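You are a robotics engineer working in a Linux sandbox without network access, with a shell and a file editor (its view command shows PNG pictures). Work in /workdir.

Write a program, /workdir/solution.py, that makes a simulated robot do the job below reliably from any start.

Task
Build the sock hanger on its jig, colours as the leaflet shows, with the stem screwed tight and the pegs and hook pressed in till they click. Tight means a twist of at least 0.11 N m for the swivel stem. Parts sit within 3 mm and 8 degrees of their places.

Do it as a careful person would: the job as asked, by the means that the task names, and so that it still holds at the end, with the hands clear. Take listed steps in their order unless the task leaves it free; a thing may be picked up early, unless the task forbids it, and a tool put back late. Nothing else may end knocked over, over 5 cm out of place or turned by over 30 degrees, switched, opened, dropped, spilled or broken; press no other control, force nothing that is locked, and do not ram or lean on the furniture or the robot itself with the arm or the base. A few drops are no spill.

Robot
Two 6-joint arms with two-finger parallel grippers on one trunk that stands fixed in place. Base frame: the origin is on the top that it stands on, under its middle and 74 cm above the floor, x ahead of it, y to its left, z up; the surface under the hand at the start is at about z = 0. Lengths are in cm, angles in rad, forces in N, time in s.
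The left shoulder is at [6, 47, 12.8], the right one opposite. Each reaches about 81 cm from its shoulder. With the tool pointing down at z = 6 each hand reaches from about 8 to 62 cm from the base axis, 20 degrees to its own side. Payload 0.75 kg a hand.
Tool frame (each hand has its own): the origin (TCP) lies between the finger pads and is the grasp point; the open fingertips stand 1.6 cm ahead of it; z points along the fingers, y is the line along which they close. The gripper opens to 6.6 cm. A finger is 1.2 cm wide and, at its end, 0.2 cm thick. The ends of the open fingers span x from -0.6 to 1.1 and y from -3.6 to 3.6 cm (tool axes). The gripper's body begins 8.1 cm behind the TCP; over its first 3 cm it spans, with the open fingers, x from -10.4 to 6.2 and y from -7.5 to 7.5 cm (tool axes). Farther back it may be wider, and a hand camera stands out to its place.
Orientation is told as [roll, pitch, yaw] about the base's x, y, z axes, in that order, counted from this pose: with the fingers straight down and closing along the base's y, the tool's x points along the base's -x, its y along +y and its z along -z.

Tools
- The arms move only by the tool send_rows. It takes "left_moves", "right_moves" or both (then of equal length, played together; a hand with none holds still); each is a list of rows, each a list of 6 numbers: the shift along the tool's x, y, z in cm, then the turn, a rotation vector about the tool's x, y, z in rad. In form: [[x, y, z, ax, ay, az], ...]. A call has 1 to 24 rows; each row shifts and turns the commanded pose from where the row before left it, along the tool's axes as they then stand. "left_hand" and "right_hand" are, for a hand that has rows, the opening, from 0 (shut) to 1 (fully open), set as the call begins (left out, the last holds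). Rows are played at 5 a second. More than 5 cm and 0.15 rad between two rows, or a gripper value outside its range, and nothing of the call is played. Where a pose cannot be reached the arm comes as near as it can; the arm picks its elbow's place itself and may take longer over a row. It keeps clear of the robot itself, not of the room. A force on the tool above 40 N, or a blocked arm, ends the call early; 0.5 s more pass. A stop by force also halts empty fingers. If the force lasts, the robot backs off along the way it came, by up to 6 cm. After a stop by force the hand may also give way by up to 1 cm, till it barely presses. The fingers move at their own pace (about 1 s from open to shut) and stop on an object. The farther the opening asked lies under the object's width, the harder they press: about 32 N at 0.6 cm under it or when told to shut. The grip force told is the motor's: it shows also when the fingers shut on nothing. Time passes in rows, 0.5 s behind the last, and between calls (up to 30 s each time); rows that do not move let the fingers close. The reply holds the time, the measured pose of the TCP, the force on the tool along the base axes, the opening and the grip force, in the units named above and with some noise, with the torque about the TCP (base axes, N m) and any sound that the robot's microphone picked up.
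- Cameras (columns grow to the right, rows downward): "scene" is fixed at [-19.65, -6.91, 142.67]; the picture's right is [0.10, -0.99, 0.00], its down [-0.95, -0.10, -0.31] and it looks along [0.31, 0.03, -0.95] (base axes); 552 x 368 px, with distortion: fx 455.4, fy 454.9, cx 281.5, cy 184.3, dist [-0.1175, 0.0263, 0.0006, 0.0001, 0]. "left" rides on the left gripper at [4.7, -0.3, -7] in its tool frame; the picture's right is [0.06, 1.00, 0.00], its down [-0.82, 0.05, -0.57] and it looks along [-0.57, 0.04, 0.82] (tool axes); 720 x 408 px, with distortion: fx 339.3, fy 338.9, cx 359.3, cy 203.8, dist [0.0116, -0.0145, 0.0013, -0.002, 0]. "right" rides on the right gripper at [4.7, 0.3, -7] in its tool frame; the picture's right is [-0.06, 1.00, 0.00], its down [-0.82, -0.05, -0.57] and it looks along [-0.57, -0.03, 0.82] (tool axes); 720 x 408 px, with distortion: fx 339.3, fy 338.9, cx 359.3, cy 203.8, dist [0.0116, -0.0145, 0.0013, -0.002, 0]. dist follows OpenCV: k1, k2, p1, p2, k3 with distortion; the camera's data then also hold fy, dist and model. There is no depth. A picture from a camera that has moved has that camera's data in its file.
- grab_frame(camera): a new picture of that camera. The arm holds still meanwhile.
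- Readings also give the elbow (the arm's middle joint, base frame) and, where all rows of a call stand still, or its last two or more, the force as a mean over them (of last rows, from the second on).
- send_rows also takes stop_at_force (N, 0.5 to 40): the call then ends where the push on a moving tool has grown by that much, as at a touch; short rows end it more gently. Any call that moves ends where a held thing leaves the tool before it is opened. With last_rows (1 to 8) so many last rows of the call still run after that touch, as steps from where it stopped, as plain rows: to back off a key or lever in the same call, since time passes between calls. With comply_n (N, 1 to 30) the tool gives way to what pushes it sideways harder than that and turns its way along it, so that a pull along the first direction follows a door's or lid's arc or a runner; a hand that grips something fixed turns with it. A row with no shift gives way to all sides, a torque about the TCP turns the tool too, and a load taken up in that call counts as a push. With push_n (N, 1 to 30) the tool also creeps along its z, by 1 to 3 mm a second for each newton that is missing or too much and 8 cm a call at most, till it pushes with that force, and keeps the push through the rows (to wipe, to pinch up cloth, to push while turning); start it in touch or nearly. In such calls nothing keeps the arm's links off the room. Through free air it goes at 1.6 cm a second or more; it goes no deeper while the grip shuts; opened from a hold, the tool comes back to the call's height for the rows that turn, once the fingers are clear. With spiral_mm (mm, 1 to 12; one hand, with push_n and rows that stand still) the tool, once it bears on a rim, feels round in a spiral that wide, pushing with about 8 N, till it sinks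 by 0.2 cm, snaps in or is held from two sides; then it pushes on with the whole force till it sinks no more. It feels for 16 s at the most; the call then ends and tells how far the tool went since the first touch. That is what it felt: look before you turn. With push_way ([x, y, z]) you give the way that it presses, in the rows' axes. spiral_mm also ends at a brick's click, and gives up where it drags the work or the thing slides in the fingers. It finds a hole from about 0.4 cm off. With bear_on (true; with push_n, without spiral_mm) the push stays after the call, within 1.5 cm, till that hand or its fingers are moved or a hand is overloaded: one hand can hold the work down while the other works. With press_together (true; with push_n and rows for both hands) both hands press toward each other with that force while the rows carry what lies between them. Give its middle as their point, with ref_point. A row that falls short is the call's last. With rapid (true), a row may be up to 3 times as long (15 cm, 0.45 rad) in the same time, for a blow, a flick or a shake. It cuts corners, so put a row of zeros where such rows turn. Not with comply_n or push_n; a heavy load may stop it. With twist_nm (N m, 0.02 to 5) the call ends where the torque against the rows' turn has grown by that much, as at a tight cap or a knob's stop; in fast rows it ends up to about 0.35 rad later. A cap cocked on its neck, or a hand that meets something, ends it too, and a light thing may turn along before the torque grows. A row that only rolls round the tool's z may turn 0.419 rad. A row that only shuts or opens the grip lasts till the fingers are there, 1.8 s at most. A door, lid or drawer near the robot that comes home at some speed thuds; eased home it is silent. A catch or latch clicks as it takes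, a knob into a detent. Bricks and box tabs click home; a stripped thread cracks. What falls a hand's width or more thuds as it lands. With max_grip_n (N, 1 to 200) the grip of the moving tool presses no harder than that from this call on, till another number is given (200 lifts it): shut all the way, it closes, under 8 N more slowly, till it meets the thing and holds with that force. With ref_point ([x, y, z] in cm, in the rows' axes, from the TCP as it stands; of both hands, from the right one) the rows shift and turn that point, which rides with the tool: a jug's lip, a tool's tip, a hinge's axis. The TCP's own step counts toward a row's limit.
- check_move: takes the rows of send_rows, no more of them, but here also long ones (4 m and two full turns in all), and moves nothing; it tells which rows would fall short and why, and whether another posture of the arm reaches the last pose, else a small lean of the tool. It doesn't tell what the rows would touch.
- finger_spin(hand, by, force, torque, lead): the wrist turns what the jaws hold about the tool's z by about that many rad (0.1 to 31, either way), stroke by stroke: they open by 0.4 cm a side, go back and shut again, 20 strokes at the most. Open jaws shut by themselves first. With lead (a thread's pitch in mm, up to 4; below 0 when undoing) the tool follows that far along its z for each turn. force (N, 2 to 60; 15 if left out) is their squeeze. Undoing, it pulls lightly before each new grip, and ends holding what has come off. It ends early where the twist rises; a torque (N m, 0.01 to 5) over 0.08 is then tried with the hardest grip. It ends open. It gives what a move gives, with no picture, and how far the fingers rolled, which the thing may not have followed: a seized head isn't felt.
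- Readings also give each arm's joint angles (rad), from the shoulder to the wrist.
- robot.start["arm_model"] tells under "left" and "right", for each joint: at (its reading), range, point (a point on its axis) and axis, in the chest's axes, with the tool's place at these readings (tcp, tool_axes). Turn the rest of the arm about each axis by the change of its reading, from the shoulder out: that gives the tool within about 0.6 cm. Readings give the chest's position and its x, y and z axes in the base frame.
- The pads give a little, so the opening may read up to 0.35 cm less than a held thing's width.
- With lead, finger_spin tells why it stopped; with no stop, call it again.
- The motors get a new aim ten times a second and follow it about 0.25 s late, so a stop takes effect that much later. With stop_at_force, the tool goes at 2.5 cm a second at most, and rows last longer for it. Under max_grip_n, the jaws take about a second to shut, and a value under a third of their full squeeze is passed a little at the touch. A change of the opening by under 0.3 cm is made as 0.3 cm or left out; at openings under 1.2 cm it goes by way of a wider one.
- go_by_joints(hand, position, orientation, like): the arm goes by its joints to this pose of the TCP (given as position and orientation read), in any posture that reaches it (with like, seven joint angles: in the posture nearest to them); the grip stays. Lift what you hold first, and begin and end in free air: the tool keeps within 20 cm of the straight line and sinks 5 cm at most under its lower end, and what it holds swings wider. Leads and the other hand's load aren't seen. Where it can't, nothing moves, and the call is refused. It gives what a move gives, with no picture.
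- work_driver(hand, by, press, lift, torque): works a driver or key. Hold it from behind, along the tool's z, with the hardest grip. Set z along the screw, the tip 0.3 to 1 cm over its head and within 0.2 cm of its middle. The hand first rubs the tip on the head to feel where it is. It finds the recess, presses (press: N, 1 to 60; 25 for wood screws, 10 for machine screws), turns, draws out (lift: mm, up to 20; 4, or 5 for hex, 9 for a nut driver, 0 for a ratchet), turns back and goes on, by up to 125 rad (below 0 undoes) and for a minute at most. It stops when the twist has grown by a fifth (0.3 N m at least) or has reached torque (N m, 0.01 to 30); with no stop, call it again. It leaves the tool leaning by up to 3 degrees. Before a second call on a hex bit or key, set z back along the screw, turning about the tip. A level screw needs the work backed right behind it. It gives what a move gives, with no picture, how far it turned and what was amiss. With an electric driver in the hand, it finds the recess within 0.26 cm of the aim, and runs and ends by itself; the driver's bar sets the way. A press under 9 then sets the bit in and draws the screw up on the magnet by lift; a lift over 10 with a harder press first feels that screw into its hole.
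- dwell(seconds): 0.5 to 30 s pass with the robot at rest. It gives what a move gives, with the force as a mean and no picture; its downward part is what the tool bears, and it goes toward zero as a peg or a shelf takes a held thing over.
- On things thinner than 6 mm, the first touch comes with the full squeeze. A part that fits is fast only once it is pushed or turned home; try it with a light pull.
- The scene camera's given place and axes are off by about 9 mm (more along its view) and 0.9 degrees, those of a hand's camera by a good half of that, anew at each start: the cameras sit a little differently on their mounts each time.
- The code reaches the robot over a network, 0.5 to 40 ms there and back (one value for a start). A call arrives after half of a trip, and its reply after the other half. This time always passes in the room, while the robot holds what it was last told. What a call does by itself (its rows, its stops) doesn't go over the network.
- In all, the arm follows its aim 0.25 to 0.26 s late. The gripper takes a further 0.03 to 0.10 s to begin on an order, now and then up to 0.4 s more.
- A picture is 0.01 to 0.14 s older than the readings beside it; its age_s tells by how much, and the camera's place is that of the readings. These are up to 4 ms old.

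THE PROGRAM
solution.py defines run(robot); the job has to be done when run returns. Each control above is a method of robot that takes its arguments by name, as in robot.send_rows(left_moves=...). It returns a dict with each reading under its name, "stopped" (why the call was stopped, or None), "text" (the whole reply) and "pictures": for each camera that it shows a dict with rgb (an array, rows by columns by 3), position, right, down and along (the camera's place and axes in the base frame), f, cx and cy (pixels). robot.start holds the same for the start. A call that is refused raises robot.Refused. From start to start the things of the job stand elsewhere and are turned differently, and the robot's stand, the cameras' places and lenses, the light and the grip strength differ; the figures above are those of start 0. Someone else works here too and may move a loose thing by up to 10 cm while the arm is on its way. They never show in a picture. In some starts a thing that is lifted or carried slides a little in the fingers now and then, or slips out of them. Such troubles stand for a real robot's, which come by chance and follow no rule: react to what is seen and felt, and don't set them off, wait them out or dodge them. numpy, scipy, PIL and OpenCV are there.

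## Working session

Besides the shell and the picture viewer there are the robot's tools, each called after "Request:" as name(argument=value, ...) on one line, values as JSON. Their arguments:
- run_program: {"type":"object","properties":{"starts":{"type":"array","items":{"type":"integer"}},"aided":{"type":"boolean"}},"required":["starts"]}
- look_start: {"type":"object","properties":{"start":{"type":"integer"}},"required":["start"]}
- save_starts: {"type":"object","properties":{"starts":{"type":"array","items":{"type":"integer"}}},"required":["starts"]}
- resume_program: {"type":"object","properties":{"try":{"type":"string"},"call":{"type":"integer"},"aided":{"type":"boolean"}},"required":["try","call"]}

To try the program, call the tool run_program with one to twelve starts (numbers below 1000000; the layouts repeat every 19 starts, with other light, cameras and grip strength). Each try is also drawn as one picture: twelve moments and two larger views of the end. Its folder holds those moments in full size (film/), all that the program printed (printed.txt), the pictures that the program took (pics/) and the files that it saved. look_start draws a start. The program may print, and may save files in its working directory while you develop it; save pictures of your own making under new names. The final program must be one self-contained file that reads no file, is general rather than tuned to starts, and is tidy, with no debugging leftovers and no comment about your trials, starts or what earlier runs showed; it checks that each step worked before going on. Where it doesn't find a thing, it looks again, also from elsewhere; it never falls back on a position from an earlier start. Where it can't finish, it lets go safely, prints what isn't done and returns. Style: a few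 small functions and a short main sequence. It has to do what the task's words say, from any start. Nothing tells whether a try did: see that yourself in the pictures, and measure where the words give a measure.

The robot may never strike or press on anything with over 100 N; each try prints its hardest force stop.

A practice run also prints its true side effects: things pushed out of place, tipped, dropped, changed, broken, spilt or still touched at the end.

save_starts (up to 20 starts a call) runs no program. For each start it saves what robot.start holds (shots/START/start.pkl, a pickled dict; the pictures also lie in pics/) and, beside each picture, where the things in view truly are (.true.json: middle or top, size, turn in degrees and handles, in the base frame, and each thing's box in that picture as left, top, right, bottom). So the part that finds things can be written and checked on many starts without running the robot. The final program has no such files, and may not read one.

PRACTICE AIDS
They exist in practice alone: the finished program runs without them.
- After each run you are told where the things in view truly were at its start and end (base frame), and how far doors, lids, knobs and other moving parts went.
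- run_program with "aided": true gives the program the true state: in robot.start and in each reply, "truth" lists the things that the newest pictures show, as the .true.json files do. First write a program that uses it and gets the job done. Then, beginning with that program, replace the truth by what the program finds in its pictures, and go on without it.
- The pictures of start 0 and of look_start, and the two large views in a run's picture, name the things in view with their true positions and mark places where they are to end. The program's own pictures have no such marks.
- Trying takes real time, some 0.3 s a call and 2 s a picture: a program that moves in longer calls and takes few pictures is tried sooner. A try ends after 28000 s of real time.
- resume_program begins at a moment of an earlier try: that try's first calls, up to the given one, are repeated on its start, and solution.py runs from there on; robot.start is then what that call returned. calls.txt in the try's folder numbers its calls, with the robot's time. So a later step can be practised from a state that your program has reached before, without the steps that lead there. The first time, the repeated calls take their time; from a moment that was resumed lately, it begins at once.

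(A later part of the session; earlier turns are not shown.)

```bash
cd /workdir; cat src/d_bench.py src/e_handling.py
```

```text
# ---------------------------------------------------------------- the bench

WALLS = [box(82, 0, 50, 10, 90, 50), box(30, 67, 50, 90, 10, 50), box(30, -67, 50, 90, 10, 50),
         Solid(shift(-2, 0, 50), (0, 0, 50), 6, 0)]
TABLE = box(30, 0, -5, 90, 90, 5)
UNSEEN = [box(45, 0, 8, 37, 50, 9), box(70, 0, 14, 15, 40, 14)]  # kept clear of till the things are found
PARK = np.array([.15, -.35, 1.55, 0, 1.7, 0])
WANTED = [(STEM, "black", 1), (HOOK, "blue", 1), (STAND, "wood", 2), (LEAFLET, "white", 1),
          (PEG, "red", 4), (PEG, "yellow", 4), (PEG, "white", 4)]
AROUND = np.arange(0, 6.2, np.pi / 4)


def cameras(target, azimuths, tilts, distances, rolls=np.arange(-3, 3.2, .4)):
    """Poses of a camera that looks at a point."""
    azimuth, tilt, distance, roll = grid(azimuths, tilts, distances, rolls)
    return shift(target) @ turn(Z, azimuth) @ turn(Y, tilt) @ shift(0, 0, distance) @ turn(X, np.pi) @ turn(Z, roll)


class Bench:
    """The two arms, and what is known of the things between them."""

    def __init__(self, robot):
        self.robot, self.arms = robot, [Arm(robot, "left"), Arm(robot, "right")]
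        self.fixed = [Thing(FOOT, None, shift(6, 47, 0)), Thing(FOOT, None, shift(6, -47, 0)),
                      Thing(MAST, None, shift(-2, 0, 0))]
        self.ring, self.loose, self.unseen = None, [], UNSEEN
        self.placed = {}  # the parts on the ring, by their seats
        for arm in self.arms:
            view = View(robot.start["pictures"][arm.side], arm)
            arm.mount, arm.table_tone = view.mount, view.table_tone()

    def other(self, arm):
        return self.arms[arm is self.arms[0]]

    def things(self):
        return self.fixed + list(self.placed.values()) + self.loose

    def all(self, kind, colour):
        return [thing for thing in self.loose if (thing.kind, thing.colour) == (kind, colour)]

    def solids(self, but=()):
        return WALLS + self.unseen + [solid for thing in self.things() if thing not in but for solid in thing.solids()]

    def go(self, arm, q, width=None):
        arm.travel(q, [TABLE, *self.solids(), *self.other(arm).solids()], width)

    def park(self, *arms):
        for arm in arms:
            if np.abs(arm.q - PARK).max() > .15:
                self.go(arm, PARK)

    def picture(self, arm):
        return View(self.robot.grab_frame(camera=arm.side)["pictures"][arm.side], arm)

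    def postures(self, arm, poses):
        """The postures, well clear of everything, that put the arm's camera at one of the poses."""
        q = np.vstack([arm.joints(poses @ inv(arm.mount), bend) for bend in (1, -1)])
        q = q[np.abs(q[:, 4]) > .3]
        return q[clearance(arm.balls(q, OPEN), [TABLE, *self.solids(), *self.other(arm).solids()]) > 2.5]

    def look(self, arm, poses):
        """A view from the nearest of some camera poses, in a list that is empty if none can be reached."""
        q = self.postures(arm, poses)
        if not len(q):
            return []
        self.go(arm, q[norm(q - arm.q, axis=1).argmin()], OPEN)
        return [self.picture(arm)]

    def look_down(self, spots):
        views = []
        for arm in self.arms:
            self.park(self.other(arm))
            mine = [spot for spot in spots if (spot[Y] > 0) == (arm.sign > 0)]
            while mine:
                mine.sort(key=lambda spot: -norm(spot - at(arm.tool())[:2]))
                views += self.look(arm, cameras([*mine.pop(), 0], AROUND[::2], (0, .15, .3), (33, 37)))
        return views

    def find_things(self, views):
        """Finds everything anew. Returns how many things are missing."""
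        self.loose, missing = [], 0
        for view in views:
            view.uncover()
        for thing in self.things():
            thing.hide_in(views)
        for kind, colour, count in WANTED:
            count -= sum((part.kind, part.colour) == (kind, colour) for part in self.placed.values())
            self.loose += find(views, kind, colour, count)
            missing += count - len(self.all(kind, colour))
        return missing

    def survey(self):
        """Looks the bench over; where things are missing, also along the stands and the jig, and farther out."""
        self.loose, self.unseen = [], UNSEEN
        views = self.look_down(grid((16, 31, 46), (-40, -27, -14, 14, 27, 40)).T)
        for arm in self.arms:
            views += self.look(arm, cameras([55, 8 * arm.sign, 8], (2.8, 3.1, 3.4), (.5, .7, .9), (26, 31)))
            self.park(arm)
        if self.find_things(views):
            edges = np.vstack([grid((-7, 7), (-9, 9), [0]).T, grid((-14, 14), [0], [0]).T])
            spots = [carry(stand.pose, edges) for stand in self.all(STAND, "wood")]
            spots.append(at(self.ring @ turn(Z, AROUND) @ shift(16, 0, 0)))
            views += self.look_down(np.vstack(spots)[:, :2])
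            if self.find_things(views):
                views += self.look_down(np.vstack([grid((24, 40, 56), (-50, 50)).T, grid([57], (-33, -17, 17, 33)).T]))
                self.find_things(views)
        if len(self.all(STAND, "wood")) < 2 or not self.all(LEAFLET, "white"):
            raise Trouble("the stands and the leaflet were not all found")
        self.unseen = []

    def check(self, view):
        """Brings what is known into line with a new view."""
        for thing in self.things():
            if thing in self.loose:
                match, seen = thing.match([view])
                if seen > .3 and match < .3 * seen and thing.kind is not PEG:
                    raise Trouble("the %s is not where it was" % thing)
                if thing.kind is PEG and seen > .3 and (seen > .8 or match < .5 * seen):
                    self.loose.remove(thing)
                    continue
                if seen > .5:
                    thing.refine([view], FLAT)
            thing.hide_in([view])
        for kind, colour, count in WANTED[-3:]:
            count -= sum((part.kind, part.colour) == (kind, colour) for part in self.placed.values())
            known, found = self.all(kind, colour), find([view], kind, colour, count)
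            self.loose = [thing for thing in self.loose if thing not in known[count - len(found):]] + found


def varied(postures, count):
    """So many of the postures, as unlike each other as can be."""
    chosen = [postures[0]]
    for _ in range(count):
        apart = norm((postures[:, None] - chosen) * [2, 2, 2, 1, 1, .4], axis=-1).min(1)
        chosen.append(postures[apart.argmax()])
    return sorted(chosen[1:], key=lambda q: q[5] + 10 * np.sign(q[4]))


def locate_ring(bench):
    """The ring's rough pose."""
    for arm in bench.arms:
        bench.go(arm, PARK, OPEN)
        arm.table_tone = bench.picture(arm).table_tone()
    for x, y in ((35, 0), (27, 8), (27, -8), (43, 8), (43, -8)):
        arm = bench.arms[y < 0]
        bench.park(bench.other(arm))
        for view in bench.look(arm, cameras([x, y, 8], AROUND, (.1, .3, .5), [35])):
            ring = find_ring(view, shift(x, y, 0), 20, np.arange(-.75, .8, .15))
            if ring is not None:
                return shift(0, 0, -ring[Z, 3]) @ ring
    raise Trouble("the ring was not found")


def calibrate(bench):
    """Looks at the ring from many postures, to learn its pose and the errors of the arms' readings."""
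    ring, sightings, misses = locate_ring(bench), [], []
    for arm in bench.arms:
        bench.park(bench.other(arm))
        poses = cameras(at(ring) + 8 * UP, AROUND, (.1, .4, .7), (22, 27, 33), np.arange(-3, 3.2, .7))
        for q in varied(bench.postures(arm, poses), 10):
            bench.go(arm, q, OPEN)
            view = bench.picture(arm)
            rough = find_ring(view, ring, 7, (-.08, 0, .08))
            camera = None if rough is None else camera_by_ring(view, rough)
            if camera is not None:
                sightings.append((view, camera))
                ring, misses = solve_errors(bench.arms, ring, sightings)
    if np.sum(np.less(misses, 8)) < 16:
        raise Trouble("the views of the ring do not agree")
    bench.ring = ring
    bench.fixed.append(Thing(JIG, None, ring))


# ---------------------------------------------------------------- taking parts up and laying them down

Move = namedtuple("Move", "score room arm q poses width part hold")
Grip = namedtuple("Grip", "along opening tilts skews")  # along: how far below the part's origin; angles in degrees
APPROACH = shift(0, 0, -np.array([10, 6.5, 4, 2, 0]))
AMPLE, ENOUGH = .8, .3  # room round the hand
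MOUNTING_GRIPS = {PEG: Grip(0, 3.3, (50, 57, 64, 70), [0]), STEM: Grip(0, 4.4, (26, 36, 50, 65), [0]),
                  HOOK: Grip(0, 4.2, (26, 36, 50, 65), [0])}
FREEING_GRIPS = [Grip(along, opening, (-112, -97, -82, -67, -52, 52, 67, 82, 97, 112), (-30, -15, 0, 15, 30))
                 for along, opening in ((0, 3.2), (2.4, 2.4), (3.6, 2.2), (4.8, 2.1))]


def best(moves):
    return max(filter(None, moves), key=lambda move: move.score, default=None)


def choose(bench, arms, paths, width, solids, costs=0, part=None, holds=None, loaded=False):
    """Of some paths for a hand, the one with the most room less its cost; None if no arm can follow any."""
    if not len(paths):
        return None
    middle = paths.shape[1] // 2
    bound = clearance(carry_balls(paths[:, [middle, -1]], hand(width)), solids, AMPLE).min(1)
    moves = []
    for arm, bend in product(arms, (1, -1)):
        q = arm.joints(paths, bend)
        price = costs + .04 * norm(q[:, 0] - arm.q, axis=1)
        able = (np.abs(q[..., 4]) > .25).all(1) & (np.abs(np.diff(q, axis=1)) < .5).all((1, 2))
        picks = np.flatnonzero(able)[np.argsort((price - bound)[able])[:25]]
        around = [*solids, TABLE._replace(pad=-1), *bench.other(arm).solids(PARK)]
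        rooms = clearance(arm.balls(q[picks], width, loaded), around, AMPLE)[:, int(loaded):].min(1)
        moves += [Move(room - price[k], room, arm, q[k, 0], paths[k], width, part, None if holds is None else holds[k])
                  for k, room in zip(picks, rooms)]
    return best(moves)


def from_above(tools, width):
    """Which tool poses point well down and keep the fingertips off the table."""
    tips = grid((-.45, .85), (-width / 2 - .25, width / 2 + .25), [TIP]).T
    return (tools[:, Z, Z] < -.7) & (carry(tools, tips)[..., Z].min(1) > .15)


def plan_grasp(bench, part, grip):
    spins = np.arange(0, 6.2, np.pi / (2 if part.kind is HOOK else 18))
    spin, tilt, skew, depth = grid(spins, np.radians(grip.tilts), np.radians(grip.skews), (.9, 1.2))
    holds = shift(.2, 0, depth) @ turn(Y, np.pi + tilt) @ turn(Z, spin) @ shift(0, 0, grip.along)
    spot = shift(at(part.pose @ shift(0, 0, -grip.along)))
    tools = spot @ turn(Z, skew) @ inv(spot) @ part.pose @ inv(holds)
    good = from_above(tools, grip.opening)
    costs = .5 * (depth - .9) + .3 * np.abs(skew) + .8 * np.abs(tools[:, Z, Y]) + .3 * tools[:, Z, Z] + .1 * np.abs(tilt)
    solids = bench.solids([part]) + part.solids(-.5)
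    return choose(bench, bench.arms, tools[good, None] @ APPROACH, grip.opening, solids, costs[good], part, holds[good])


def plan_push(bench, peg):
    """A stroke of the shut fingertips that slides a peg along what hems it in, out into the open."""
    pegs = [thing for thing in bench.loose if thing.kind is PEG]
    walls = bench.solids(pegs)
    heading, stroke = grid(np.arange(-1.6, 1.65, .1), (4, 7, 10, 13))
    ways = shift(*at(peg.pose)[:2], 0) @ turn(Z, heading + np.arctan2(-peg.pose[Y, Z], -peg.pose[X, Z]))
    steps = np.linspace(0, 1, 8)[:, None, None] * stroke[:, None] * ways[:, :3, X]
    rooms = clearance(carry_balls(shift(steps + .3 * UP) @ peg.pose, peg.kind.balls), walls)
    gain = clearance(np.c_[at(peg.pose) + steps[-1], 0 * stroke][:, None], walls, 4) + 2 * rooms[-1]
    free = np.flatnonzero(rooms.min(0) > min(rooms[0, 0], 0) - .25)
    k, facing, lean, rake = grid(free[np.argsort(-gain[free])[:24]], AROUND[::2], np.arange(-.45, .5, .15), (-.3, 0, .3))
    k = k.astype(int)
    tools = ways[k] @ shift(-2.4, 0, .6) @ turn(X, lean) @ turn(Y, np.pi + rake) @ turn(Z, facing) @ shift(-.2, 0, -TIP)
    strokes = shift(np.array([.35, .7, 1])[:, None] * (stroke[k, None] * ways[k, :3, X] * 1.15)[:, None]) @ tools[:, None]
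    good = clearance(carry_balls(tools, hand(0)), [solid for other in pegs for solid in other.solids()]) > .15
    paths = np.concatenate([tools[:, None] @ APPROACH, strokes], 1)
    return choose(bench, bench.arms, paths[good], 0, walls, (.01 * stroke - .08 * gain)[k[good]], peg)


def plan_pick(bench, parts):
    """What to do first to get one of the parts, and with which move: take it, free it, or push it out."""
    move = best(plan_grasp(bench, part, MOUNTING_GRIPS[part.kind]) for part in parts)
    if move and move.room > ENOUGH:
        return "take", move
    freeing = best(plan_grasp(bench, part, grip) for part in parts for grip in FREEING_GRIPS if part.kind is PEG)
    if freeing and freeing.room > ENOUGH:
        return "free", freeing
    push = best(plan_push(bench, part) for part in parts if part.kind is PEG)
    options = [option for option in (("take", move), ("free", freeing), ("push", push)) if option[1]]
    if not options or max(move.room for _, move in options) < -.1:
        raise Trouble("no part can be reached" if parts else "the part was not found")
    return max(options, key=lambda option: option[1].room)


def begin(bench, move):
    bench.park(bench.other(move.arm))
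    bench.go(move.arm, move.q, move.width)


def aim(bench, kind, colour):
    """Brings a hand to the start of the best move, looks from there and plans anew, till the plan stands."""
    for looks in range(4):
        action, move = plan_pick(bench, bench.all(kind, colour))
        near = norm((move.q - move.arm.q)[:5]) < .25
        begin(bench, move._replace(width=move.width if looks and near else max(move.width, 3.3)))
        if looks and near:
            break
        bench.check(bench.picture(move.arm))
    return action, move


def take(bench, move):
    """Grips the part and draws it clear."""
    arm = move.arm
    try:
        arm.trace(move.poses)
        arm.grip(0)
        if arm.width < .3:
            raise Trouble("the fingers missed the %s" % move.part)
    except Trouble:
        arm.grip(move.width)
        arm.slide(move.poses[0])
        raise
    bench.loose.remove(move.part)
    arm.load, arm.hold = move.part, move.hold
    lift(bench, arm)


def lift(bench, arm):
    """Raises what has been gripped, first drawing it sideways if something overhangs it."""
    tool = arm.tool()
    heading, pull, back = grid(np.arange(0, 6.2, np.pi / 8), (0, 1, 2.5, 4, 6), (0, .5, 1))
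    aside = pull[:, None] * np.c_[np.cos(heading), np.sin(heading), 0 * pull]
    rise = UP - back[:, None] * (UP + tool[:3, Z])
    first = 1.0 if arm.load.kind is PEG else 2.0
    steps = np.stack([0 * aside, first * rise + aside / 2, *[up * rise + aside for up in (first, 3, 4.5, 6, 7.5, 10)]], 1)
    move = choose(bench, [arm], shift(steps) @ tool, arm.width, bench.solids(), .03 * pull + .02 * back, loaded=True)
    if move is None:
        raise Trouble("the %s cannot be lifted" % arm.load)
    arm.trace([shift(0, 0, first) @ tool] if arm.load.kind is not PEG else [], .4)
    arm.trace(move.poses[[2, 4]], .4)
    arm.slide(move.poses[-1])


def lay_down(bench, arm):
    """Lays the held part on a free spot of the table, where it is easy to take again."""
    part, grip = arm.load, MOUNTING_GRIPS[arm.load.kind]
    x, y, yaw = grid(np.arange(12, 56, 3), np.arange(-45, 46, 3), AROUND)
    rests = shift(x, y, .1) @ turn(Z, yaw) @ part.kind.rests[0]
    rests = rests[clearance(carry_balls(rests, part.kind.balls), bench.solids(), 4) > 3]
    again = rests @ turn(Z, np.pi) @ inv(shift(.2, 0, .9) @ turn(Y, np.pi + np.radians(grip.tilts[1])))
    reached = np.isfinite([arm.joints(again[:, None] @ APPROACH, bend) for bend in (1, -1)]).all((2, 3)).any(0)
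    rests, again = rests[reached], again[reached]
    costs = .015 * norm(at(rests) - at(arm.tool()), axis=1) - .3 * clearance(carry_balls(again, hand(4)), bench.solids())
    k, spin = grid(np.argsort(costs)[:40], np.arange(0, 6.2, np.pi / 12))
    tools = rests[k.astype(int)] @ turn(Z, spin) @ inv(arm.hold)
    costs = costs[k.astype(int)] + 2 * np.abs(tools[:, Z, Y])
    good = (tools[:, Z, Z] < 0) & (np.abs(tools[:, Z, Y]) < .2)
    paths = shift(0, 0, np.array([10, 5, 1.5, 0])) @ tools[good, None]
    move = choose(bench, [arm], paths, grip.opening, bench.solids(), costs[good])
    if move is None:
        raise Trouble("no place was found to lay the %s down" % part)
    begin(bench, move._replace(width=None))
    arm.trace(move.poses[1:], .25)
    bench.loose.append(let_go(arm))
    arm.slide(move.poses[0])


def let_go(arm):
    """Opens the fingers. Returns the part, with the pose that it was left in."""
    part, part.pose = arm.load, arm.tool() @ arm.hold
    arm.grip(MOUNTING_GRIPS[part.kind].opening)
    arm.load = None
    return part


def push(move):
    arm = move.arm
    try:
        arm.trace(move.poses[:5])
        arm.trace(move.poses[5:], .3)
    finally:
        arm.slide(arm.tool() @ APPROACH[0])
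    move.part.pose = shift(.85 * (at(move.poses[-1]) - at(move.poses[4]))) @ move.part.pose


def fetch(bench, kind, colour):
    """Takes up a part with a grip that it can be mounted with. Returns the arm that holds it."""
    for _ in range(8):
        action, move = aim(bench, kind, colour)
        if action == "push":
            push(move)
            for view in bench.look_down([at(move.part.pose)[:2]]):
                bench.check(view)
            continue
        take(bench, move)
        if action == "take":
            return move.arm
        lay_down(bench, move.arm)
    raise Trouble("no %s %s could be got free" % (colour, kind.name))
```

```bash
cd /workdir; cat src/f_job.py; cat dev/shim.py dev/lg.sh dev/lib.py
```

```text
# ---------------------------------------------------------------- building the hanger

Seat = namedtuple("Seat", "kind colour x y")
HOME = {PEG: 9.1, STEM: 12.5, HOOK: 15.3}  # heights of the parts' origins: when home,
ENTERED = {PEG: 12.7, STEM: 13.1, HOOK: 15.8}  # when just set in,
HOVER = {PEG: 16.7, STEM: 15.3, HOOK: 17.9}  # and when clear above their seats
TWIST = .17  # N m


def seat_pose(bench, seat, height):
    return bench.ring @ shift(seat.x, seat.y, height)


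def read_leaflet(bench):
    """The parts' seats in the leaflet's order, with the colours that its view from above gives the eyes."""
    sheet = bench.all(LEAFLET, "white")[0].pose @ shift(0, -15.1, -6.05) @ turn(Y, -np.pi / 2)
    x, y, scale = grid(*[np.arange(-3, 3, .15)] * 2, (.34, .354, .37))
    places = sheet @ shift(x, y, 0) @ (np.eye(4) * np.c_[scale, scale, 0 * scale, 1 + 0 * scale][:, None])
    for arm in sorted(bench.arms, key=lambda arm: norm(arm.shoulder - at(sheet))):
        bench.park(bench.other(arm))
        facing = np.arctan2(sheet[Y, Z], sheet[X, Z])
        for view in bench.look(arm, cameras(at(sheet), facing + np.array([-.3, 0, .3]), (.6, .8, 1), (17, 20, 24))):
            match = ring_match(view, places, 1.5)
            eyes = carry(places[match.argmax()], EYES)
            red, yellow = (evidence([view], colour, eyes, 1.5)[0].reshape(3, 4).mean(1) for colour in ("red", "yellow"))
            colours = np.where(red > .3, "red", np.where(yellow > .3, "yellow", "white")).tolist()
            if match.max() > .25 and len(set(colours)) == 3:
                pegs = [Seat(PEG, colours[k // 4], x, y) for k, (x, y, _) in enumerate(EYES)]
                return pegs + [Seat(STEM, "black", 0, 0), Seat(HOOK, "blue", 0, 0)]
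    raise Trouble("the leaflet could not be read")


def watch(bench, arm):
    """Measures how the part lies in the fingers, with its own hand's camera and from the side with the other's."""
    part, tool = arm.load, arm.tool()
    middle = carry(tool @ arm.hold, part.kind.inside).mean(0)
    sides = np.arctan2(tool[Y, Y], tool[X, Y]) + np.add.outer((0, np.pi), (-.7, -.35, 0, .35, .7)).ravel()
    views = bench.look(bench.other(arm), cameras(middle, sides, (.9, 1.1, 1.3), (17, 21, 26)))
    for view, points in product(views, arm.fingers()):
        view.hide(points)
    views.append(bench.picture(arm))
    x, z, swing = grid(*[np.arange(-.9, 1, .15)] * 2, np.arange(-.6, .65, .05))
    poses = tool @ shift(at(arm.hold)) @ shift(x, 0, z) @ turn(Y, swing) @ shift(-at(arm.hold)) @ arm.hold
    match = sum(part.match([view], poses)[0] for view in views) - .1 * np.hypot(x, z) - .1 * np.abs(swing)
    part.pose = poses[match.argmax()]
    part.refine(views, (.3, .05, .3, .03, .1, .03), tool)
    arm.hold = inv(tool) @ part.pose
    if part.match(views)[0] < .25:
        raise Trouble("the %s is not seen in the fingers" % part)


def upright(bench, arm, seat, height):
    """The tool's pose, turned as little as can be, that stands the held part upright over its seat."""
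    axis = (arm.tool() @ arm.hold)[:3, Z]
    righted = from_row(np.r_[0, 0, 0, np.cross(axis, UP)]) @ arm.tool() @ arm.hold
    righted[:3, 3] = at(seat_pose(bench, seat, height))
    return righted @ inv(arm.hold)


def hover(bench, arm, seat):
    """Brings the held part upright over its seat."""
    for _ in range(4):
        heights = np.array([HOVER[seat.kind] + 2, HOVER[seat.kind], ENTERED[seat.kind]])
        paths = seat_pose(bench, seat, heights) @ turn(Z, np.arange(0, 6.2, np.pi / 18))[:, None] @ inv(arm.hold)
        move = choose(bench, [arm], paths, 4.4, bench.solids())
        if move is None or move.room < ENOUGH:
            raise Trouble("the %s cannot be brought to its seat as it is held" % arm.load)
        if norm(move.q - arm.q) > .4:
            begin(bench, move._replace(width=None))
        arm.trace(move.poses[1:2])
        watch(bench, arm)
        if (arm.tool() @ arm.hold)[Z, Z] > .97:
            return
    raise Trouble("the %s keeps slipping in the fingers" % arm.load)


def off_seat(bench, part, seat):
    """How far the part's axis strays from its seat's."""
    return norm(carry(inv(seat_pose(bench, seat, 0)) @ part.pose, part.kind.balls[:, :3] * UP)[:, :2], axis=1).max()


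def set_in(bench, arm, seat):
    """Lowers the held part into its seat, and makes sure that it went in."""
    for _ in range(3):
        hover(bench, arm, seat)
        heights = np.linspace(HOVER[seat.kind], ENTERED[seat.kind], 4)
        arm.trace([upright(bench, arm, seat, heights[0])], .08)
        poses = [upright(bench, arm, seat, height) for height in heights]
        arm.trace(poses[1:2], .1)
        arm.trace(poses[2:], .25)
        watch(bench, arm)
        if off_seat(bench, arm.load, seat) < .6 and arm.load.pose[Z, 3] < heights[-1] + .6:
            return
        arm.slide(poses[0])
    raise Trouble("the %s does not go into its seat" % arm.load)


def leave(bench, arm, seat):
    """Lets go of the part in its seat, and takes the hand away."""
    bench.placed[seat] = let_go(arm)
    arm.slide(shift(0, 0, 3) @ arm.tool() @ shift(0, 0, -2.5))


def press_peg(bench, seat):
    peg = bench.placed[seat]
    facing, lean, roll = grid(AROUND, (0, .15, .3, .45), AROUND)
    tools = turn(Z, facing) @ turn(Y, np.pi - lean) @ turn(Z, roll) @ shift(-.2, 0, -TIP)
    lowest = carry(tools, grid((-.42, .82), (-.6, .6), [TIP]).T)[..., Z].min(1)
    heights = np.array([peg.pose[Z, 3] + 3, peg.pose[Z, 3] + .8, HOME[PEG]]) + .7 - lowest[:, None]
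    move = choose(bench, bench.arms, seat_pose(bench, seat, heights) @ tools[:, None], .8, bench.solids([peg]), 2 * lean)
    if move is None or move.room < ENOUGH:
        raise Trouble("the %s cannot be reached from above" % peg)
    begin(bench, move)
    move.arm.trace(move.poses[1:2], .1)
    try:
        clicked, short = move.arm.press(move.poses[2])
    finally:
        move.arm.slide(move.poses[0])
    peg.pose = seat_pose(bench, seat, HOME[PEG] + max(short, 0))
    if not clicked or abs(short) > .3:
        raise Trouble("the %s did not click home" % peg)


def tighten_stem(bench, seat):
    """Turns the stem by strokes of the wrist, with a grip that slips before the thread can come to harm."""
    stem = bench.placed[seat]
    paths = seat_pose(bench, seat, np.array([17.6, 15.5, 13.6])) @ (turn(Z, AROUND) @ turn(Y, np.pi))[:, None]
    move = choose(bench, bench.arms, paths, 4, bench.solids([stem]))
    if move is None:
        raise Trouble("the stem cannot be reached from above")
    arm, roll = move.arm, -move.arm.sign * np.eye(6)[5]
    begin(bench, move)
    arm.trace(move.poses[1:2])
    try:
        for _ in range(8):
            arm.play(np.linspace(arm.aim, arm.aim - (arm.q @ roll + 2.6) * roll, 16))
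            arm.trace([upright_tool(bench, arm, seat, 13.6)], .08)
            arm.grip(0, max_grip_n=22)
            if abs(arm.width - 2.45) > .3:
                raise Trouble("the stem is not between the fingers")
            try:
                arm.play(arm.aim + np.arange(0, 5.2, .1)[:, None] * roll, twist_nm=TWIST)
            except Trouble:
                break
            arm.grip(4)
    finally:
        arm.grip(4, max_grip_n=200)
        arm.slide(upright_tool(bench, arm, seat, 17.6))
    stem.pose = seat_pose(bench, seat, HOME[STEM])


def upright_tool(bench, arm, seat, height):
    return seat_pose(bench, seat, height) @ turn(Z, np.arctan2(-arm.tool()[X, Y], arm.tool()[Y, Y]) - np.arctan2(bench.ring[Y, X], bench.ring[X, X])) @ turn(Y, np.pi)


def mount(bench, seat):
    if seat not in bench.placed:
        arm = fetch(bench, seat.kind, seat.colour)
        set_in(bench, arm, seat)
        if seat.kind is HOOK:
            clicked, short = arm.press(upright(bench, arm, seat, HOME[HOOK]))
            if not clicked:
                raise Trouble("the hook did not click home")
        leave(bench, arm, seat)
    if seat.kind is PEG:
        press_peg(bench, seat)
    elif seat.kind is STEM:
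        tighten_stem(bench, seat)


def clear_hands(bench):
    """Lays down what the hands still hold, and parks them."""
    for arm in bench.arms:
        if arm.load and arm.width > .3:
            lay_down(bench, arm)
        arm.load = None
    bench.park(*bench.arms)


def persist(bench, step, *details, tries=4):
    """Does a step; after trouble, clears the hands, looks the bench over and tries again."""
    for attempt in range(tries):
        try:
            if attempt:
                clear_hands(bench)
            if bench.ring is not None and (attempt or bench.unseen):
                bench.survey()
            return step(bench, *details)
        except (Trouble, bench.robot.Refused) as trouble:
            print("Trouble:", trouble)
    raise Trouble("given up after %d tries" % tries)


def run(robot):
    bench, todo = Bench(robot), None
    try:
        persist(bench, calibrate)
        todo = persist(bench, read_leaflet)
        while todo:
            persist(bench, mount, todo[0])
            todo.pop(0)
        print("The hanger is built.")
    except Trouble as trouble:
        print("Not done (%s):" % trouble, ", ".join("%s %s" % (s.colour, s.kind.name) for s in todo) if todo else "everything")
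    try:
        clear_hands(bench)
    except (Trouble, robot.Refused) as trouble:
        print("The hands could not be cleared:", trouble)


# ======== dev shim
import pickle as _pk, time as _tm, traceback as _tb
np.set_printoptions(linewidth=220, suppress=True, precision=2)
_F = open('log.txt', 'w', buffering=1); _D = dict(views=[], calls=0, depth=0, bench=None, truth=[], events=[], last={})
def _log(*a): print(' ' * _D['depth'] + ' '.join(str(x) for x in a), file=_F)
def _fmt(x):
    if isinstance(x, Move): return 'Move(%s room %.2f score %.2f w%s to %s z%s q%s %s)' % (x.arm.side, x.room, x.score, x.width, at(x.poses[-1]), x.poses[-1][:3, 2], x.q, _fmt(x.part))
    if isinstance(x, Thing): return '%s@%s%s' % (x, at(x.pose), x.pose[:3, 2])
    if isinstance(x, Arm): return x.side
    if isinstance(x, Bench): return ''
    if isinstance(x, Seat): return '%s %s(%.1f,%.1f)' % (x.colour, x.kind.name, x.x, x.y)
    if isinstance(x, Kind): return x.name
    if isinstance(x, View): return 'view%d' % x.n
    if isinstance(x, (tuple, list)): return '[' + ' '.join(_fmt(y) for y in x[:5]) + ']'
    if isinstance(x, np.ndarray) and x.size > 8: return 'arr'
    return str(x)
def _W():
    b = _D['bench']; r = [t for t in _D['ring0']]
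    return b.ring @ inv(shift(r[0], r[1], 0)) if r and b.ring is not None else np.eye(4)
def _err(t):
    mid = {'peg': -3.1, 'stem': -.6, 'hook': 3.2, 'stand': -3.1}.get(t.kind.name)
    T = [x for x in _D['truth'] if x['name'].endswith(t.kind.name)]
    if mid is None or not T: return ''
    c = at(inv(_W()) @ t.pose @ shift(0, 0, mid)); x = min(T, key=lambda x: norm(x['centre'] - c))
    return 'TRUE-EST %s tilt %s/%.0f' % (x['centre'] - c, x['tilt'], np.degrees(np.arccos(t.pose[2, 2].clip(-1, 1)))) if norm(x['centre'] - c) < 8 else 'TRUE?'
def _state():
    b = _D['bench']; f = lambda t: (t.kind.name, t.colour, t.pose)
    return dict(loose=[f(t) for t in b.loose], placed=[(k.x, k.y, *f(t)) for k, t in b.placed.items()], ring=b.ring, unseen=bool(b.unseen),
                arms={a.side: dict(q=a.q, aim=a.aim, way=a.way, width=a.width, errors=a.errors, table_tone=a.table_tone, mount=a.mount, hold=a.hold, load=a.load and f(a.load)) for a in b.arms})
def _wrap(owner, name, after=None):
    f = getattr(owner, name) if owner else globals()[name]
    def g(*a, **k):
        _log('>', name, *[_fmt(x) for x in a], 'call', _D['calls'], 'ev', len(_D['events'])); _D['depth'] += 1; t = _tm.process_time()
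        _D['events'].append(dict(name=name, call=_D['calls'], view=len(_D['views']), state=_state(), args=[_fmt(x) for x in a]))
        try: r = f(*a, **k)
        except Exception as e:
            _D['depth'] -= 1; _log('!!', name, repr(e)[:200]); raise
        _D['depth'] -= 1; x = after(r, *a) if after else ''
        if r is not None or x: _log('<', name, '' if r is None else _fmt(r), x or '', 'cpu %.1f' % (_tm.process_time() - t))
        return r
    setattr(owner, name, g) if owner else globals().__setitem__(name, g)
def _list(r, b, *a): return ''.join('\n' + ' ' * 12 + _fmt(t) for t in b.loose)
for _n in 'calibrate read_leaflet mount fetch take lift lay_down push hover set_in leave press_peg tighten_stem clear_hands'.split(): _wrap(None, _n)
_wrap(None, 'plan_pick', lambda r, *a: _err(r[1].part)); _wrap(Bench, 'survey', _list); _wrap(Bench, 'find_things'); _wrap(Bench, 'check', lambda r, b, v: str([len(b.all(PEG, c)) for c in ('red', 'white', 'yellow')]))
_wrap(None, 'watch', lambda r, b, a: '%s hold %s %s %s' % (_fmt(a.load), at(a.hold), a.hold[:3, 2], _err(a.load))); _wrap(Arm, 'press')
_pic = Bench.picture
def _picture(self, arm):
    v = _pic(self, arm); v.n = len(_D['views']); _log('pic', v.n, arm.side, 'call', _D['calls'], at(v.pose))
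    _D['views'].append(dict(v.__dict__, rgb=cv2.imencode('.jpg', v.rgb, [1, 97, cv2.IMWRITE_JPEG_SAMPLING_FACTOR, cv2.IMWRITE_JPEG_SAMPLING_FACTOR_444])[1], clear=None, maps={}, arm=arm.side, width=arm.width, truth=_D['truth'], call=_D['calls'])); return v
Bench.picture = _picture
_sl = Arm.slide
def _slide(self, goal, *a, **k):
    try: return _sl(self, goal, *a, **k)
    finally: _log('   miss', at(self.tool()) - at(goal))
Arm.slide = _slide
class _Robot:
    def __init__(s, r): s.r, s.start, s.Refused = r, r.start, r.Refused
    def seen(s, r):
        _D['calls'] += 1
        if r.get('pictures') and 'truth' in r:
            _D['truth'] = r['truth']
            for t in r['truth']:
                if t['name'] == 'hanger ring' and not _D['ring0']: _D['ring0'] = t['centre']
        return r
    def grab_frame(s, **k): return s.seen(s.r.grab_frame(**k))
    def send_rows(s, **k):
        r = s.seen(s.r.send_rows(**k)); side = 'left' if 'left_moves' in k else 'right'; a = _D['bench'].arms[side == 'right']; a.read(r)
        _log(' .', _D['calls'], r['time_s'], side[0], len(k[side + '_moves']), at(a.tool()), 'F', r[side + '_wrist_force'], 'Tz', r[side + '_ft_torque'][2], 'w', r[side + '_width'], r[side + '_grasp_force'], 'q', a.q[3:], ('HEARD %s' % r['heard']) if r.get('heard') else '', ('STOP ' + r['stopped']) if r['stopped'] else '')
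        return r
_init = Bench.__init__
def _binit(self, robot):
    _D['bench'] = self; _D['ring0'] = []; _init(self, robot)
    if globals().get('_SETUP'): _SETUP(self)
Bench.__init__ = _binit
_run = run
def run(robot):
    t = _tm.time()
    try: _run(_Robot(robot))
    except Exception: _log(_tb.format_exc()); print(_tb.format_exc()[-700:])
    finally:
        _pk.dump(dict(views=_D['views'], events=_D['events'], state=_state(), W=_W()), open('dump.pkl', 'wb'))
        print('calls', _D['calls'], 'pics', len(_D['views']), 'real %.0f cpu %.0f' % (_tm.time() - t, _tm.process_time()))
#!/bin/sh
# lg.sh RUN from to : log lines between two call numbers (all detail);  lg.sh RUN : outline
f=$(ls -d /workdir/runs/$1)/log.txt
if [ -z "$2" ]; then grep -vE '^ *(\. [0-9]+ |miss|pic |[a-z]+ (peg|stem|hook|stand|leaflet)@)' $f | sed 's/  */ /g' | cut -c1-${W:-170}
else awk -v a=$2 -v b=$3 '$1=="."{c=$2} c>=a&&c<=b' $f | sed 's/  */ /g' | awk '$1=="miss"{printf " %s",$0;next}{printf "\n%s",substr($0,1,'${W:-170}')}'; echo; fi
import glob,pickle,time,sys,json
src=''.join(open(f).read() for f in sorted(glob.glob('/workdir/src/[a-y]_*.py')))
open('/workdir/tmp/full.py','w').write(src)
exec(compile(src,'/workdir/tmp/full.py','exec'))
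np.set_printoptions(linewidth=200,suppress=True,precision=2)
class Rb: pass
def stub(s=0):
    r=Rb();r.start=pickle.load(open(f'/workdir/shots/{s}/start.pkl','rb'));return r
def tile(ims,cols,name='a'):
    ims=list(ims)
    while len(ims)%cols: ims.append(ims[0]*0)
    cv2.imwrite(f'/workdir/tmp/{name}.png',np.vstack([np.hstack(ims[k:k+cols]) for k in range(0,len(ims),cols)]))
def load(run,name='views.pkl',remask=True):
    d=pickle.load(open(sorted(glob.glob(f'/workdir/runs/{run}/{name}'))[-1],'rb'));r=stub(0);arms={}
    for side,a in d['arms'].items():
        arms[side]=Arm(r,side);arms[side].__dict__.update(a)
    V=[]
    for x in d['views']:
        v=View.__new__(View);v.__dict__.update(x);v.arm=A=arms[x['arm']];V.append(v);A.q=v.q
        if remask:
            v.clear=np.pad(np.ones(np.subtract(v.size[::-1], 6), np.uint8), 3)
            for p in A.fingers(): v.hide(p)
    return V,arms,d
def truth(s):
    T={}
    for f in glob.glob(f'/workdir/shots/{s%19}/pics/*.true.json'):
        for t in json.load(open(f))['things']: T[(t['name'],tuple(t['centre']))]=t
    return list(T.values())
PAL=dict(blue=(255,120,0),red=(0,0,255),yellow=(0,255,255),white=(255,255,255),wood=(30,90,130),black=(160,0,160))
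def draw(v,things,scale=1):
    im=v.rgb[...,::-1].copy();im=cv2.resize(im,None,fx=scale,fy=scale,interpolation=cv2.INTER_AREA if scale<1 else cv2.INTER_CUBIC)
    for t in things:
        for p in t.kind.pieces: cv2.polylines(im,[(((hull(v.project(carry(t.pose,p)))+.5)*scale-.5).clip(-3000,3000)*8).astype(np.int32)],True,(255,0,255),1,cv2.LINE_AA,3)
    return im
def scatter(x,y,g=None,title='',size=(300,250)):
    im=np.full((size[1],size[0],3),255,np.uint8);a,b=np.abs(x).max()*1.05+1e-9,np.abs(y).max()*1.05+1e-9
    cv2.line(im,(0,size[1]//2),(size[0],size[1]//2),(200,)*3);cv2.line(im,(size[0]//2,0),(size[0]//2,size[1]),(200,)*3);cv2.rectangle(im,(0,0),(size[0]-1,size[1]-1),(0,0,0))
    C=np.random.default_rng(0).integers(0,220,(500,3))
    for k,(u,v) in enumerate(zip(x,y)): cv2.circle(im,(int((u/a+1)/2*size[0]),int((1-v/b)/2*size[1])),2,C[0 if g is None else int(g[k])].tolist(),-1)
    cv2.putText(im,'%s x%.3g y%.3g'%(title,a,b),(3,12),0,.42,(0,0,0));return im
```

```bash
cd /workdir; ls runs | tail -12; ls runs/023*; sh dev/lg.sh '023*10*' 330 372 | head -120
```

```text
022_start3
022_start4
022_start5
022_start6
022_start7
022_start8
022_start9
023_start10
023_start2
023_start5
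024_start10
024_start5
runs/023_start10:
calls.txt
dump.pkl
film
film.png
log.txt
pics
printed.txt
solution.py

runs/023_start2:
calls.txt
dump.pkl
film
film.png
log.txt
pics
printed.txt
solution.py

runs/023_start5:
calls.txt
dump.pkl
film
film.png
log.txt
pics
printed.txt
solution.py

 . 330 564.1 r 5 [28.47 1.41 16.83] F [0.4, 1.4, -2.2] Tz -0.06 w 3.33 0.0 q [ 1.34 1.22 -1.89]   miss [-0.16 0.07 -0.36]
 > press_peg red peg(-4.2,4.2) call 330 ev 52
 . 331 569.6 r 24 [ 34.89 -40.22 33.62] F [2.0, 1.7, 0.5] Tz 0.06 w 3.33 0.1 q [ 0.11 1.67 -0.14] 
 . 332 570.9 r 4 [ 33.73 -43.17 34.89] F [1.6, 1.2, 2.3] Tz 0.02 w 3.33 0.2 q [ 0.03 1.7 -0.03] 
 . 333 573.3 l 9 [26.87 3.74 17.95] F [-2.5, 6.6, -2.7] Tz -0.05 w 0.87 0.1 q [-0.03 1.63 -0.44] 
 . 334 574.9 l 5 [27.21 4.06 15.36] F [2.8, -6.9, 1.8] Tz 0.08 w 0.87 0.0 q [-0.02 1.54 -0.44]   miss [ 0.19 0.15 -0.54]
 . 335 576.4 l 5 [27.07 4.25 15.83] F [-0.5, 1.6, -2.7] Tz -0.05 w 0.87 0.2 q [-0.02 1.55 -0.44]   miss [ 0.06 0.33 -0.07]
 . 336 577.7 l 4 [26.91 3.77 16.07] F [-1.1, 3.8, -1.6] Tz -0.05 w 0.87 0.1 q [-0.02 1.54 -0.44]   miss [-0.11 -0.14 0.17]
 . 337 578.8 l 3 [26.92 3.86 16.19] F [-2.0, 4.0, -1.8] Tz -0.03 w 0.87 0.1 q [-0.02 1.55 -0.44]   miss [-0.1 -0.05 0.29]
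 . 338 580.2 l 4 [27.12 3.92 15.72] F [0.8, -3.3, 2.3] Tz -0.05 w 0.87 0.0 q [-0.02 1.53 -0.44]   miss [ 0.11 0. -0.18]
 > press left arr call 338 ev 53
 . 339 583.7 l 15 [27.17 4.03 11.61] F [0.7, 0.3, 7.4] Tz -0.03 w 0.87 0.4 q [-0.02 1.42 -0.44] 
 . 340 584.6 l 2 [27.2 4.07 11.45] F [1.8, -2.8, 12.2] Tz -0.06 w 0.87 0.6 q [-0.03 1.41 -0.44] HEARD snap 
 . 341 585.5 l 2 [27.2 4.07 11.41] F [0.8, -0.2, 15.5] Tz -0.02 w 0.87 0.0 q [-0.03 1.41 -0.44] 
 . 342 586.4 l 2 [27.26 4.17 11.41] F [-0.9, 1.5, 0.0] Tz -0.05 w 0.87 0.3 q [-0.03 1.41 -0.44] 
 < press [True 0.007908104361801449] cpu 0.0
 . 343 588.1 l 6 [27.1 4.02 17.82] F [-0.6, 0.8, -2.0] Tz 0.01 w 0.87 0.0 q [-0.02 1.63 -0.44]   miss [ 0.09 0.11 -0.28]
> mount red peg(-4.2,-4.2) call 343 ev 54
 > fetch peg red call 343 ev 55
 > plan_pick [red peg@[ 39.75 -35.62 1.25][0.52 0.85 0.13] red peg@[25.78 15.13 1.25][-0.28 -0.95 0.13]] call 343 ev 56
 < plan_pick [free Move(left room 0.76 score 0.81 w3.2 to [25.77 14.92 2.15] z[ 0. 0.01 -1. ] q[ 1.02 0.12 1.78 -0.03 1.28 -0.56] red peg@[25.78 15.13 1.25][-0.28 -0.95 0
 . 344 590.7 l 6 [25.92 14.5 12.34] F [2.4, -3.9, 1.0] Tz 0.04 w 3.27 0.0 q [-0.02 1.27 -0.57] 
 pic 80 left call 345 [25.84 19.06 19.41]
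 > check view80 call 345 ev 57
 < check [2, 4, 4] cpu 0.1
 > plan_pick [red peg@[ 39.75 -35.62 1.25][0.52 0.85 0.13] red peg@[25.72 15.05 1.25][-0.29 -0.95 0.13]] call 345 ev 58
 < plan_pick [free Move(left room 0.75 score 0.83 w3.2 to [25.71 14.84 2.15] z[ 0. 0.01 -1. ] q[ 1.03 0.12 1.78 -0.03 1.28 -0.57] red peg@[25.72 15.05 1.25][-0.29 -0.95 0
 . 346 592.6 l 2 [25.69 14.91 12.2 ] F [3.0, -2.7, 0.1] Tz -0.04 w 3.27 0.1 q [-0.03 1.28 -0.57] 
 > take Move(left room 0.75 score 0.83 w3.2 to [25.71 14.84 2.15] z[ 0. 0.01 -1. ] q[ 1.03 0.12 1.78 -0.03 1.28 -0.57] red peg@[25.72 15.05 1.25][-0.29 -0.95 0.13]) call 
 . 347 593.7 l 3 [25.52 14.69 12.21] F [0.5, 0.0, 1.0] Tz -0.05 w 3.27 0.1 q [-0.03 1.27 -0.56]   miss [-0.19 -0.06 0.06]
 . 348 594.9 l 3 [25.64 14.79 12.24] F [-1.5, 2.9, -1.1] Tz 0.05 w 3.27 0.0 q [-0.02 1.28 -0.57]   miss [-0.06 0.04 0.09]
 . 349 597.2 l 7 [25.87 14.58 9.07] F [0.7, -0.7, 1.7] Tz 0.03 w 3.27 0.0 q [-0.03 1.16 -0.57]   miss [ 0.17 -0.21 0.42]
 . 350 598.7 l 5 [25.65 14.88 8.56] F [0.0, -2.0, 1.4] Tz 0.0 w 3.27 0.1 q [-0.03 1.17 -0.57]   miss [-0.05 0.1 -0.08]
 . 351 600.4 l 6 [25.73 14.73 6.15] F [0.5, -1.3, 2.2] Tz -0.01 w 3.27 0.1 q [-0.02 1.09 -0.57]   miss [ 0.02 -0.07 0. ]
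 . 352 601.9 l 5 [25.74 14.86 4.23] F [0.1, -1.0, 2.4] Tz 0.01 w 3.27 0.0 q [-0.03 1.03 -0.57]   miss [0.04 0.03 0.09]
 . 353 603.5 l 5 [25.63 14.87 2.12] F [0.5, -1.4, 2.0] Tz 0.06 w 3.27 0.2 q [-0.02 0.96 -0.57]   miss [-0.08 0.03 -0.03]
 . 354 604.6 l 2 [25.65 14.86 2.09] F [-0.1, -0.3, 7.0] Tz -0.07 w 2.46 32.7 q [-0.02 0.96 -0.57] 
 > lift left call 354 ev 60
 . 355 606.2 l 4 [25.49 15.09 2.59] F [0.6, 0.0, -1.8] Tz 0.01 w 2.46 32.8 q [-0.02 0.99 -0.57]   miss [-0.16 0.23 -0.5 ]
 . 356 607.8 l 5 [25.66 14.75 3.13] F [0.4, -1.7, -2.6] Tz 0.06 w 2.46 32.5 q [-0.02 0.99 -0.57]   miss [ 0.02 -0.1 0.03]
 . 357 609.9 l 7 [25.64 14.94 6.54] F [0.2, -0.3, -4.1] Tz 0.03 w 2.46 32.9 q [-0.03 1.1 -0.57]   miss [-0.01 0.1 -0.06]
 . 358 611.4 l 5 [25.82 15.02 11.91] F [-0.2, 0.1, -5.4] Tz 0.04 w 2.46 33.0 q [-0.02 1.27 -0.57]   miss [ 0.17 0.2 -0.18]
 > lay_down left call 358 ev 61
 . 359 615.1 l 15 [14.6 14.71 12.65] F [1.4, -5.0, 0.3] Tz 0.09 w 2.43 33.0 q [-0.04 1.22 -1.8 ] 
 . 360 618.2 l 11 [14.8 14.69 7.74] F [-1.3, -2.2, 6.3] Tz -0.02 w 2.37 33.2 q [-0.02 1.06 -1.83]   miss [ 0.01 -0.31 0.49]
 . 361 619.5 l 4 [14.97 14.99 7.35] F [0.1, -2.8, 5.2] Tz -0.16 w 2.34 32.9 q [-0.03 1.06 -1.82]   miss [ 0.18 -0.01 0.1 ]
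 . 362 621.6 l 8 [14.6 15.25 3.62] F [-1.2, -0.3, 2.7] Tz 0.04 w 2.22 33.1 q [-0.03 0.95 -1.81]   miss [-0.2 0.25 -0.13]
 . 363 623.0 l 4 [14.64 15.04 3.55] F [-1.5, -0.3, -0.1] Tz 0.05 w 2.22 32.8 q [-0.02 0.94 -1.83]   miss [-0.15 0.04 -0.2 ]
 . 364 624.1 l 3 [14.9 15.16 3.64] F [-1.5, 1.2, -1.1] Tz -0.06 w 2.22 33.4 q [-0.03 0.95 -1.82]   miss [ 0.11 0.16 -0.1 ]
 . 365 625.8 l 5 [14.93 14.83 2.35] F [0.9, -1.2, 1.8] Tz -0.01 w 2.22 33.1 q [-0.02 0.89 -1.82]   miss [ 0.14 -0.17 0.1 ]
 . 366 627.0 l 2 [14.94 14.85 2.2 ] F [-0.3, -1.3, 1.0] Tz -0.03 w 3.33 0.0 q [-0.02 0.88 -1.82] 
 . 367 629.1 l 8 [14.92 15.41 11.93] F [-0.2, 0.1, -2.4] Tz 0.0 w 3.33 0.1 q [-0.03 1.23 -1.83]   miss [ 0.13 0.41 -0.31]
 > plan_pick [red peg@[ 39.75 -35.62 1.25][0.52 0.85 0.13] red peg@[15.14 14.83 1.45][-0.99 -0.01 0.13]] call 367 ev 62
 < plan_pick [take Move(left room 0.80 score 0.95 w3.3 to [14.75 14.83 2.29] z[ 0.22 -0. -0.98] q[ 1.5 -0.06 2.01 -0.25 1.19 -1.53] red peg@[15.14 14.83 1.45][-0.99 -0.01
 . 368 630.5 l 4 [12.43 14.51 12.16] F [1.8, -4.1, 1.0] Tz -0.01 w 3.33 0.1 q [-0.25 1.18 -1.53] 
 pic 81 left call 369 [15.2 14.94 19.99]
 > check view81 call 369 ev 63
 < check [2, 4, 4] cpu 0.2
 > plan_pick [red peg@[ 39.75 -35.62 1.25][0.52 0.85 0.13] red peg@[14.79 14.96 1.45][-0.99 0.04 0.13]] call 369 ev 64
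 < plan_pick [take Move(left room 0.80 score 0.96 w3.3 to [14.4 14.98 2.29] z[ 0.22 -0.01 -0.98] q[ 1.51 -0.08 2.03 -0.25 1.18 -1.57] red peg@[14.79 14.96 1.45][-0.99 0.0
 . 370 631.8 l 2 [12.27 15.11 11.99] F [-0.4, -3.4, 0.8] Tz 0.09 w 3.33 0.0 q [-0.26 1.18 -1.56] 
 > take Move(left room 0.80 score 0.96 w3.3 to [14.4 14.98 2.29] z[ 0.22 -0.01 -0.98] q[ 1.51 -0.08 2.03 -0.25 1.18 -1.57] red peg@[14.79 14.96 1.45][-0.99 0.04 0.13]) ca
 . 371 634.1 l 7 [13. 15.11 8.87] F [0.3, 0.6, 2.0] Tz -0.03 w 3.33 0.1 q [-0.27 1.07 -1.57]   miss [0. 0.04 0.24]
 . 372 635.2 l 3 [13. 15.24 8.49] F [-0.3, 1.4, 0.7] Tz -0.07 w 3.33 0.0 q [-0.27 1.07 -1.56]   miss [-0. 0.17 -0.14]
```

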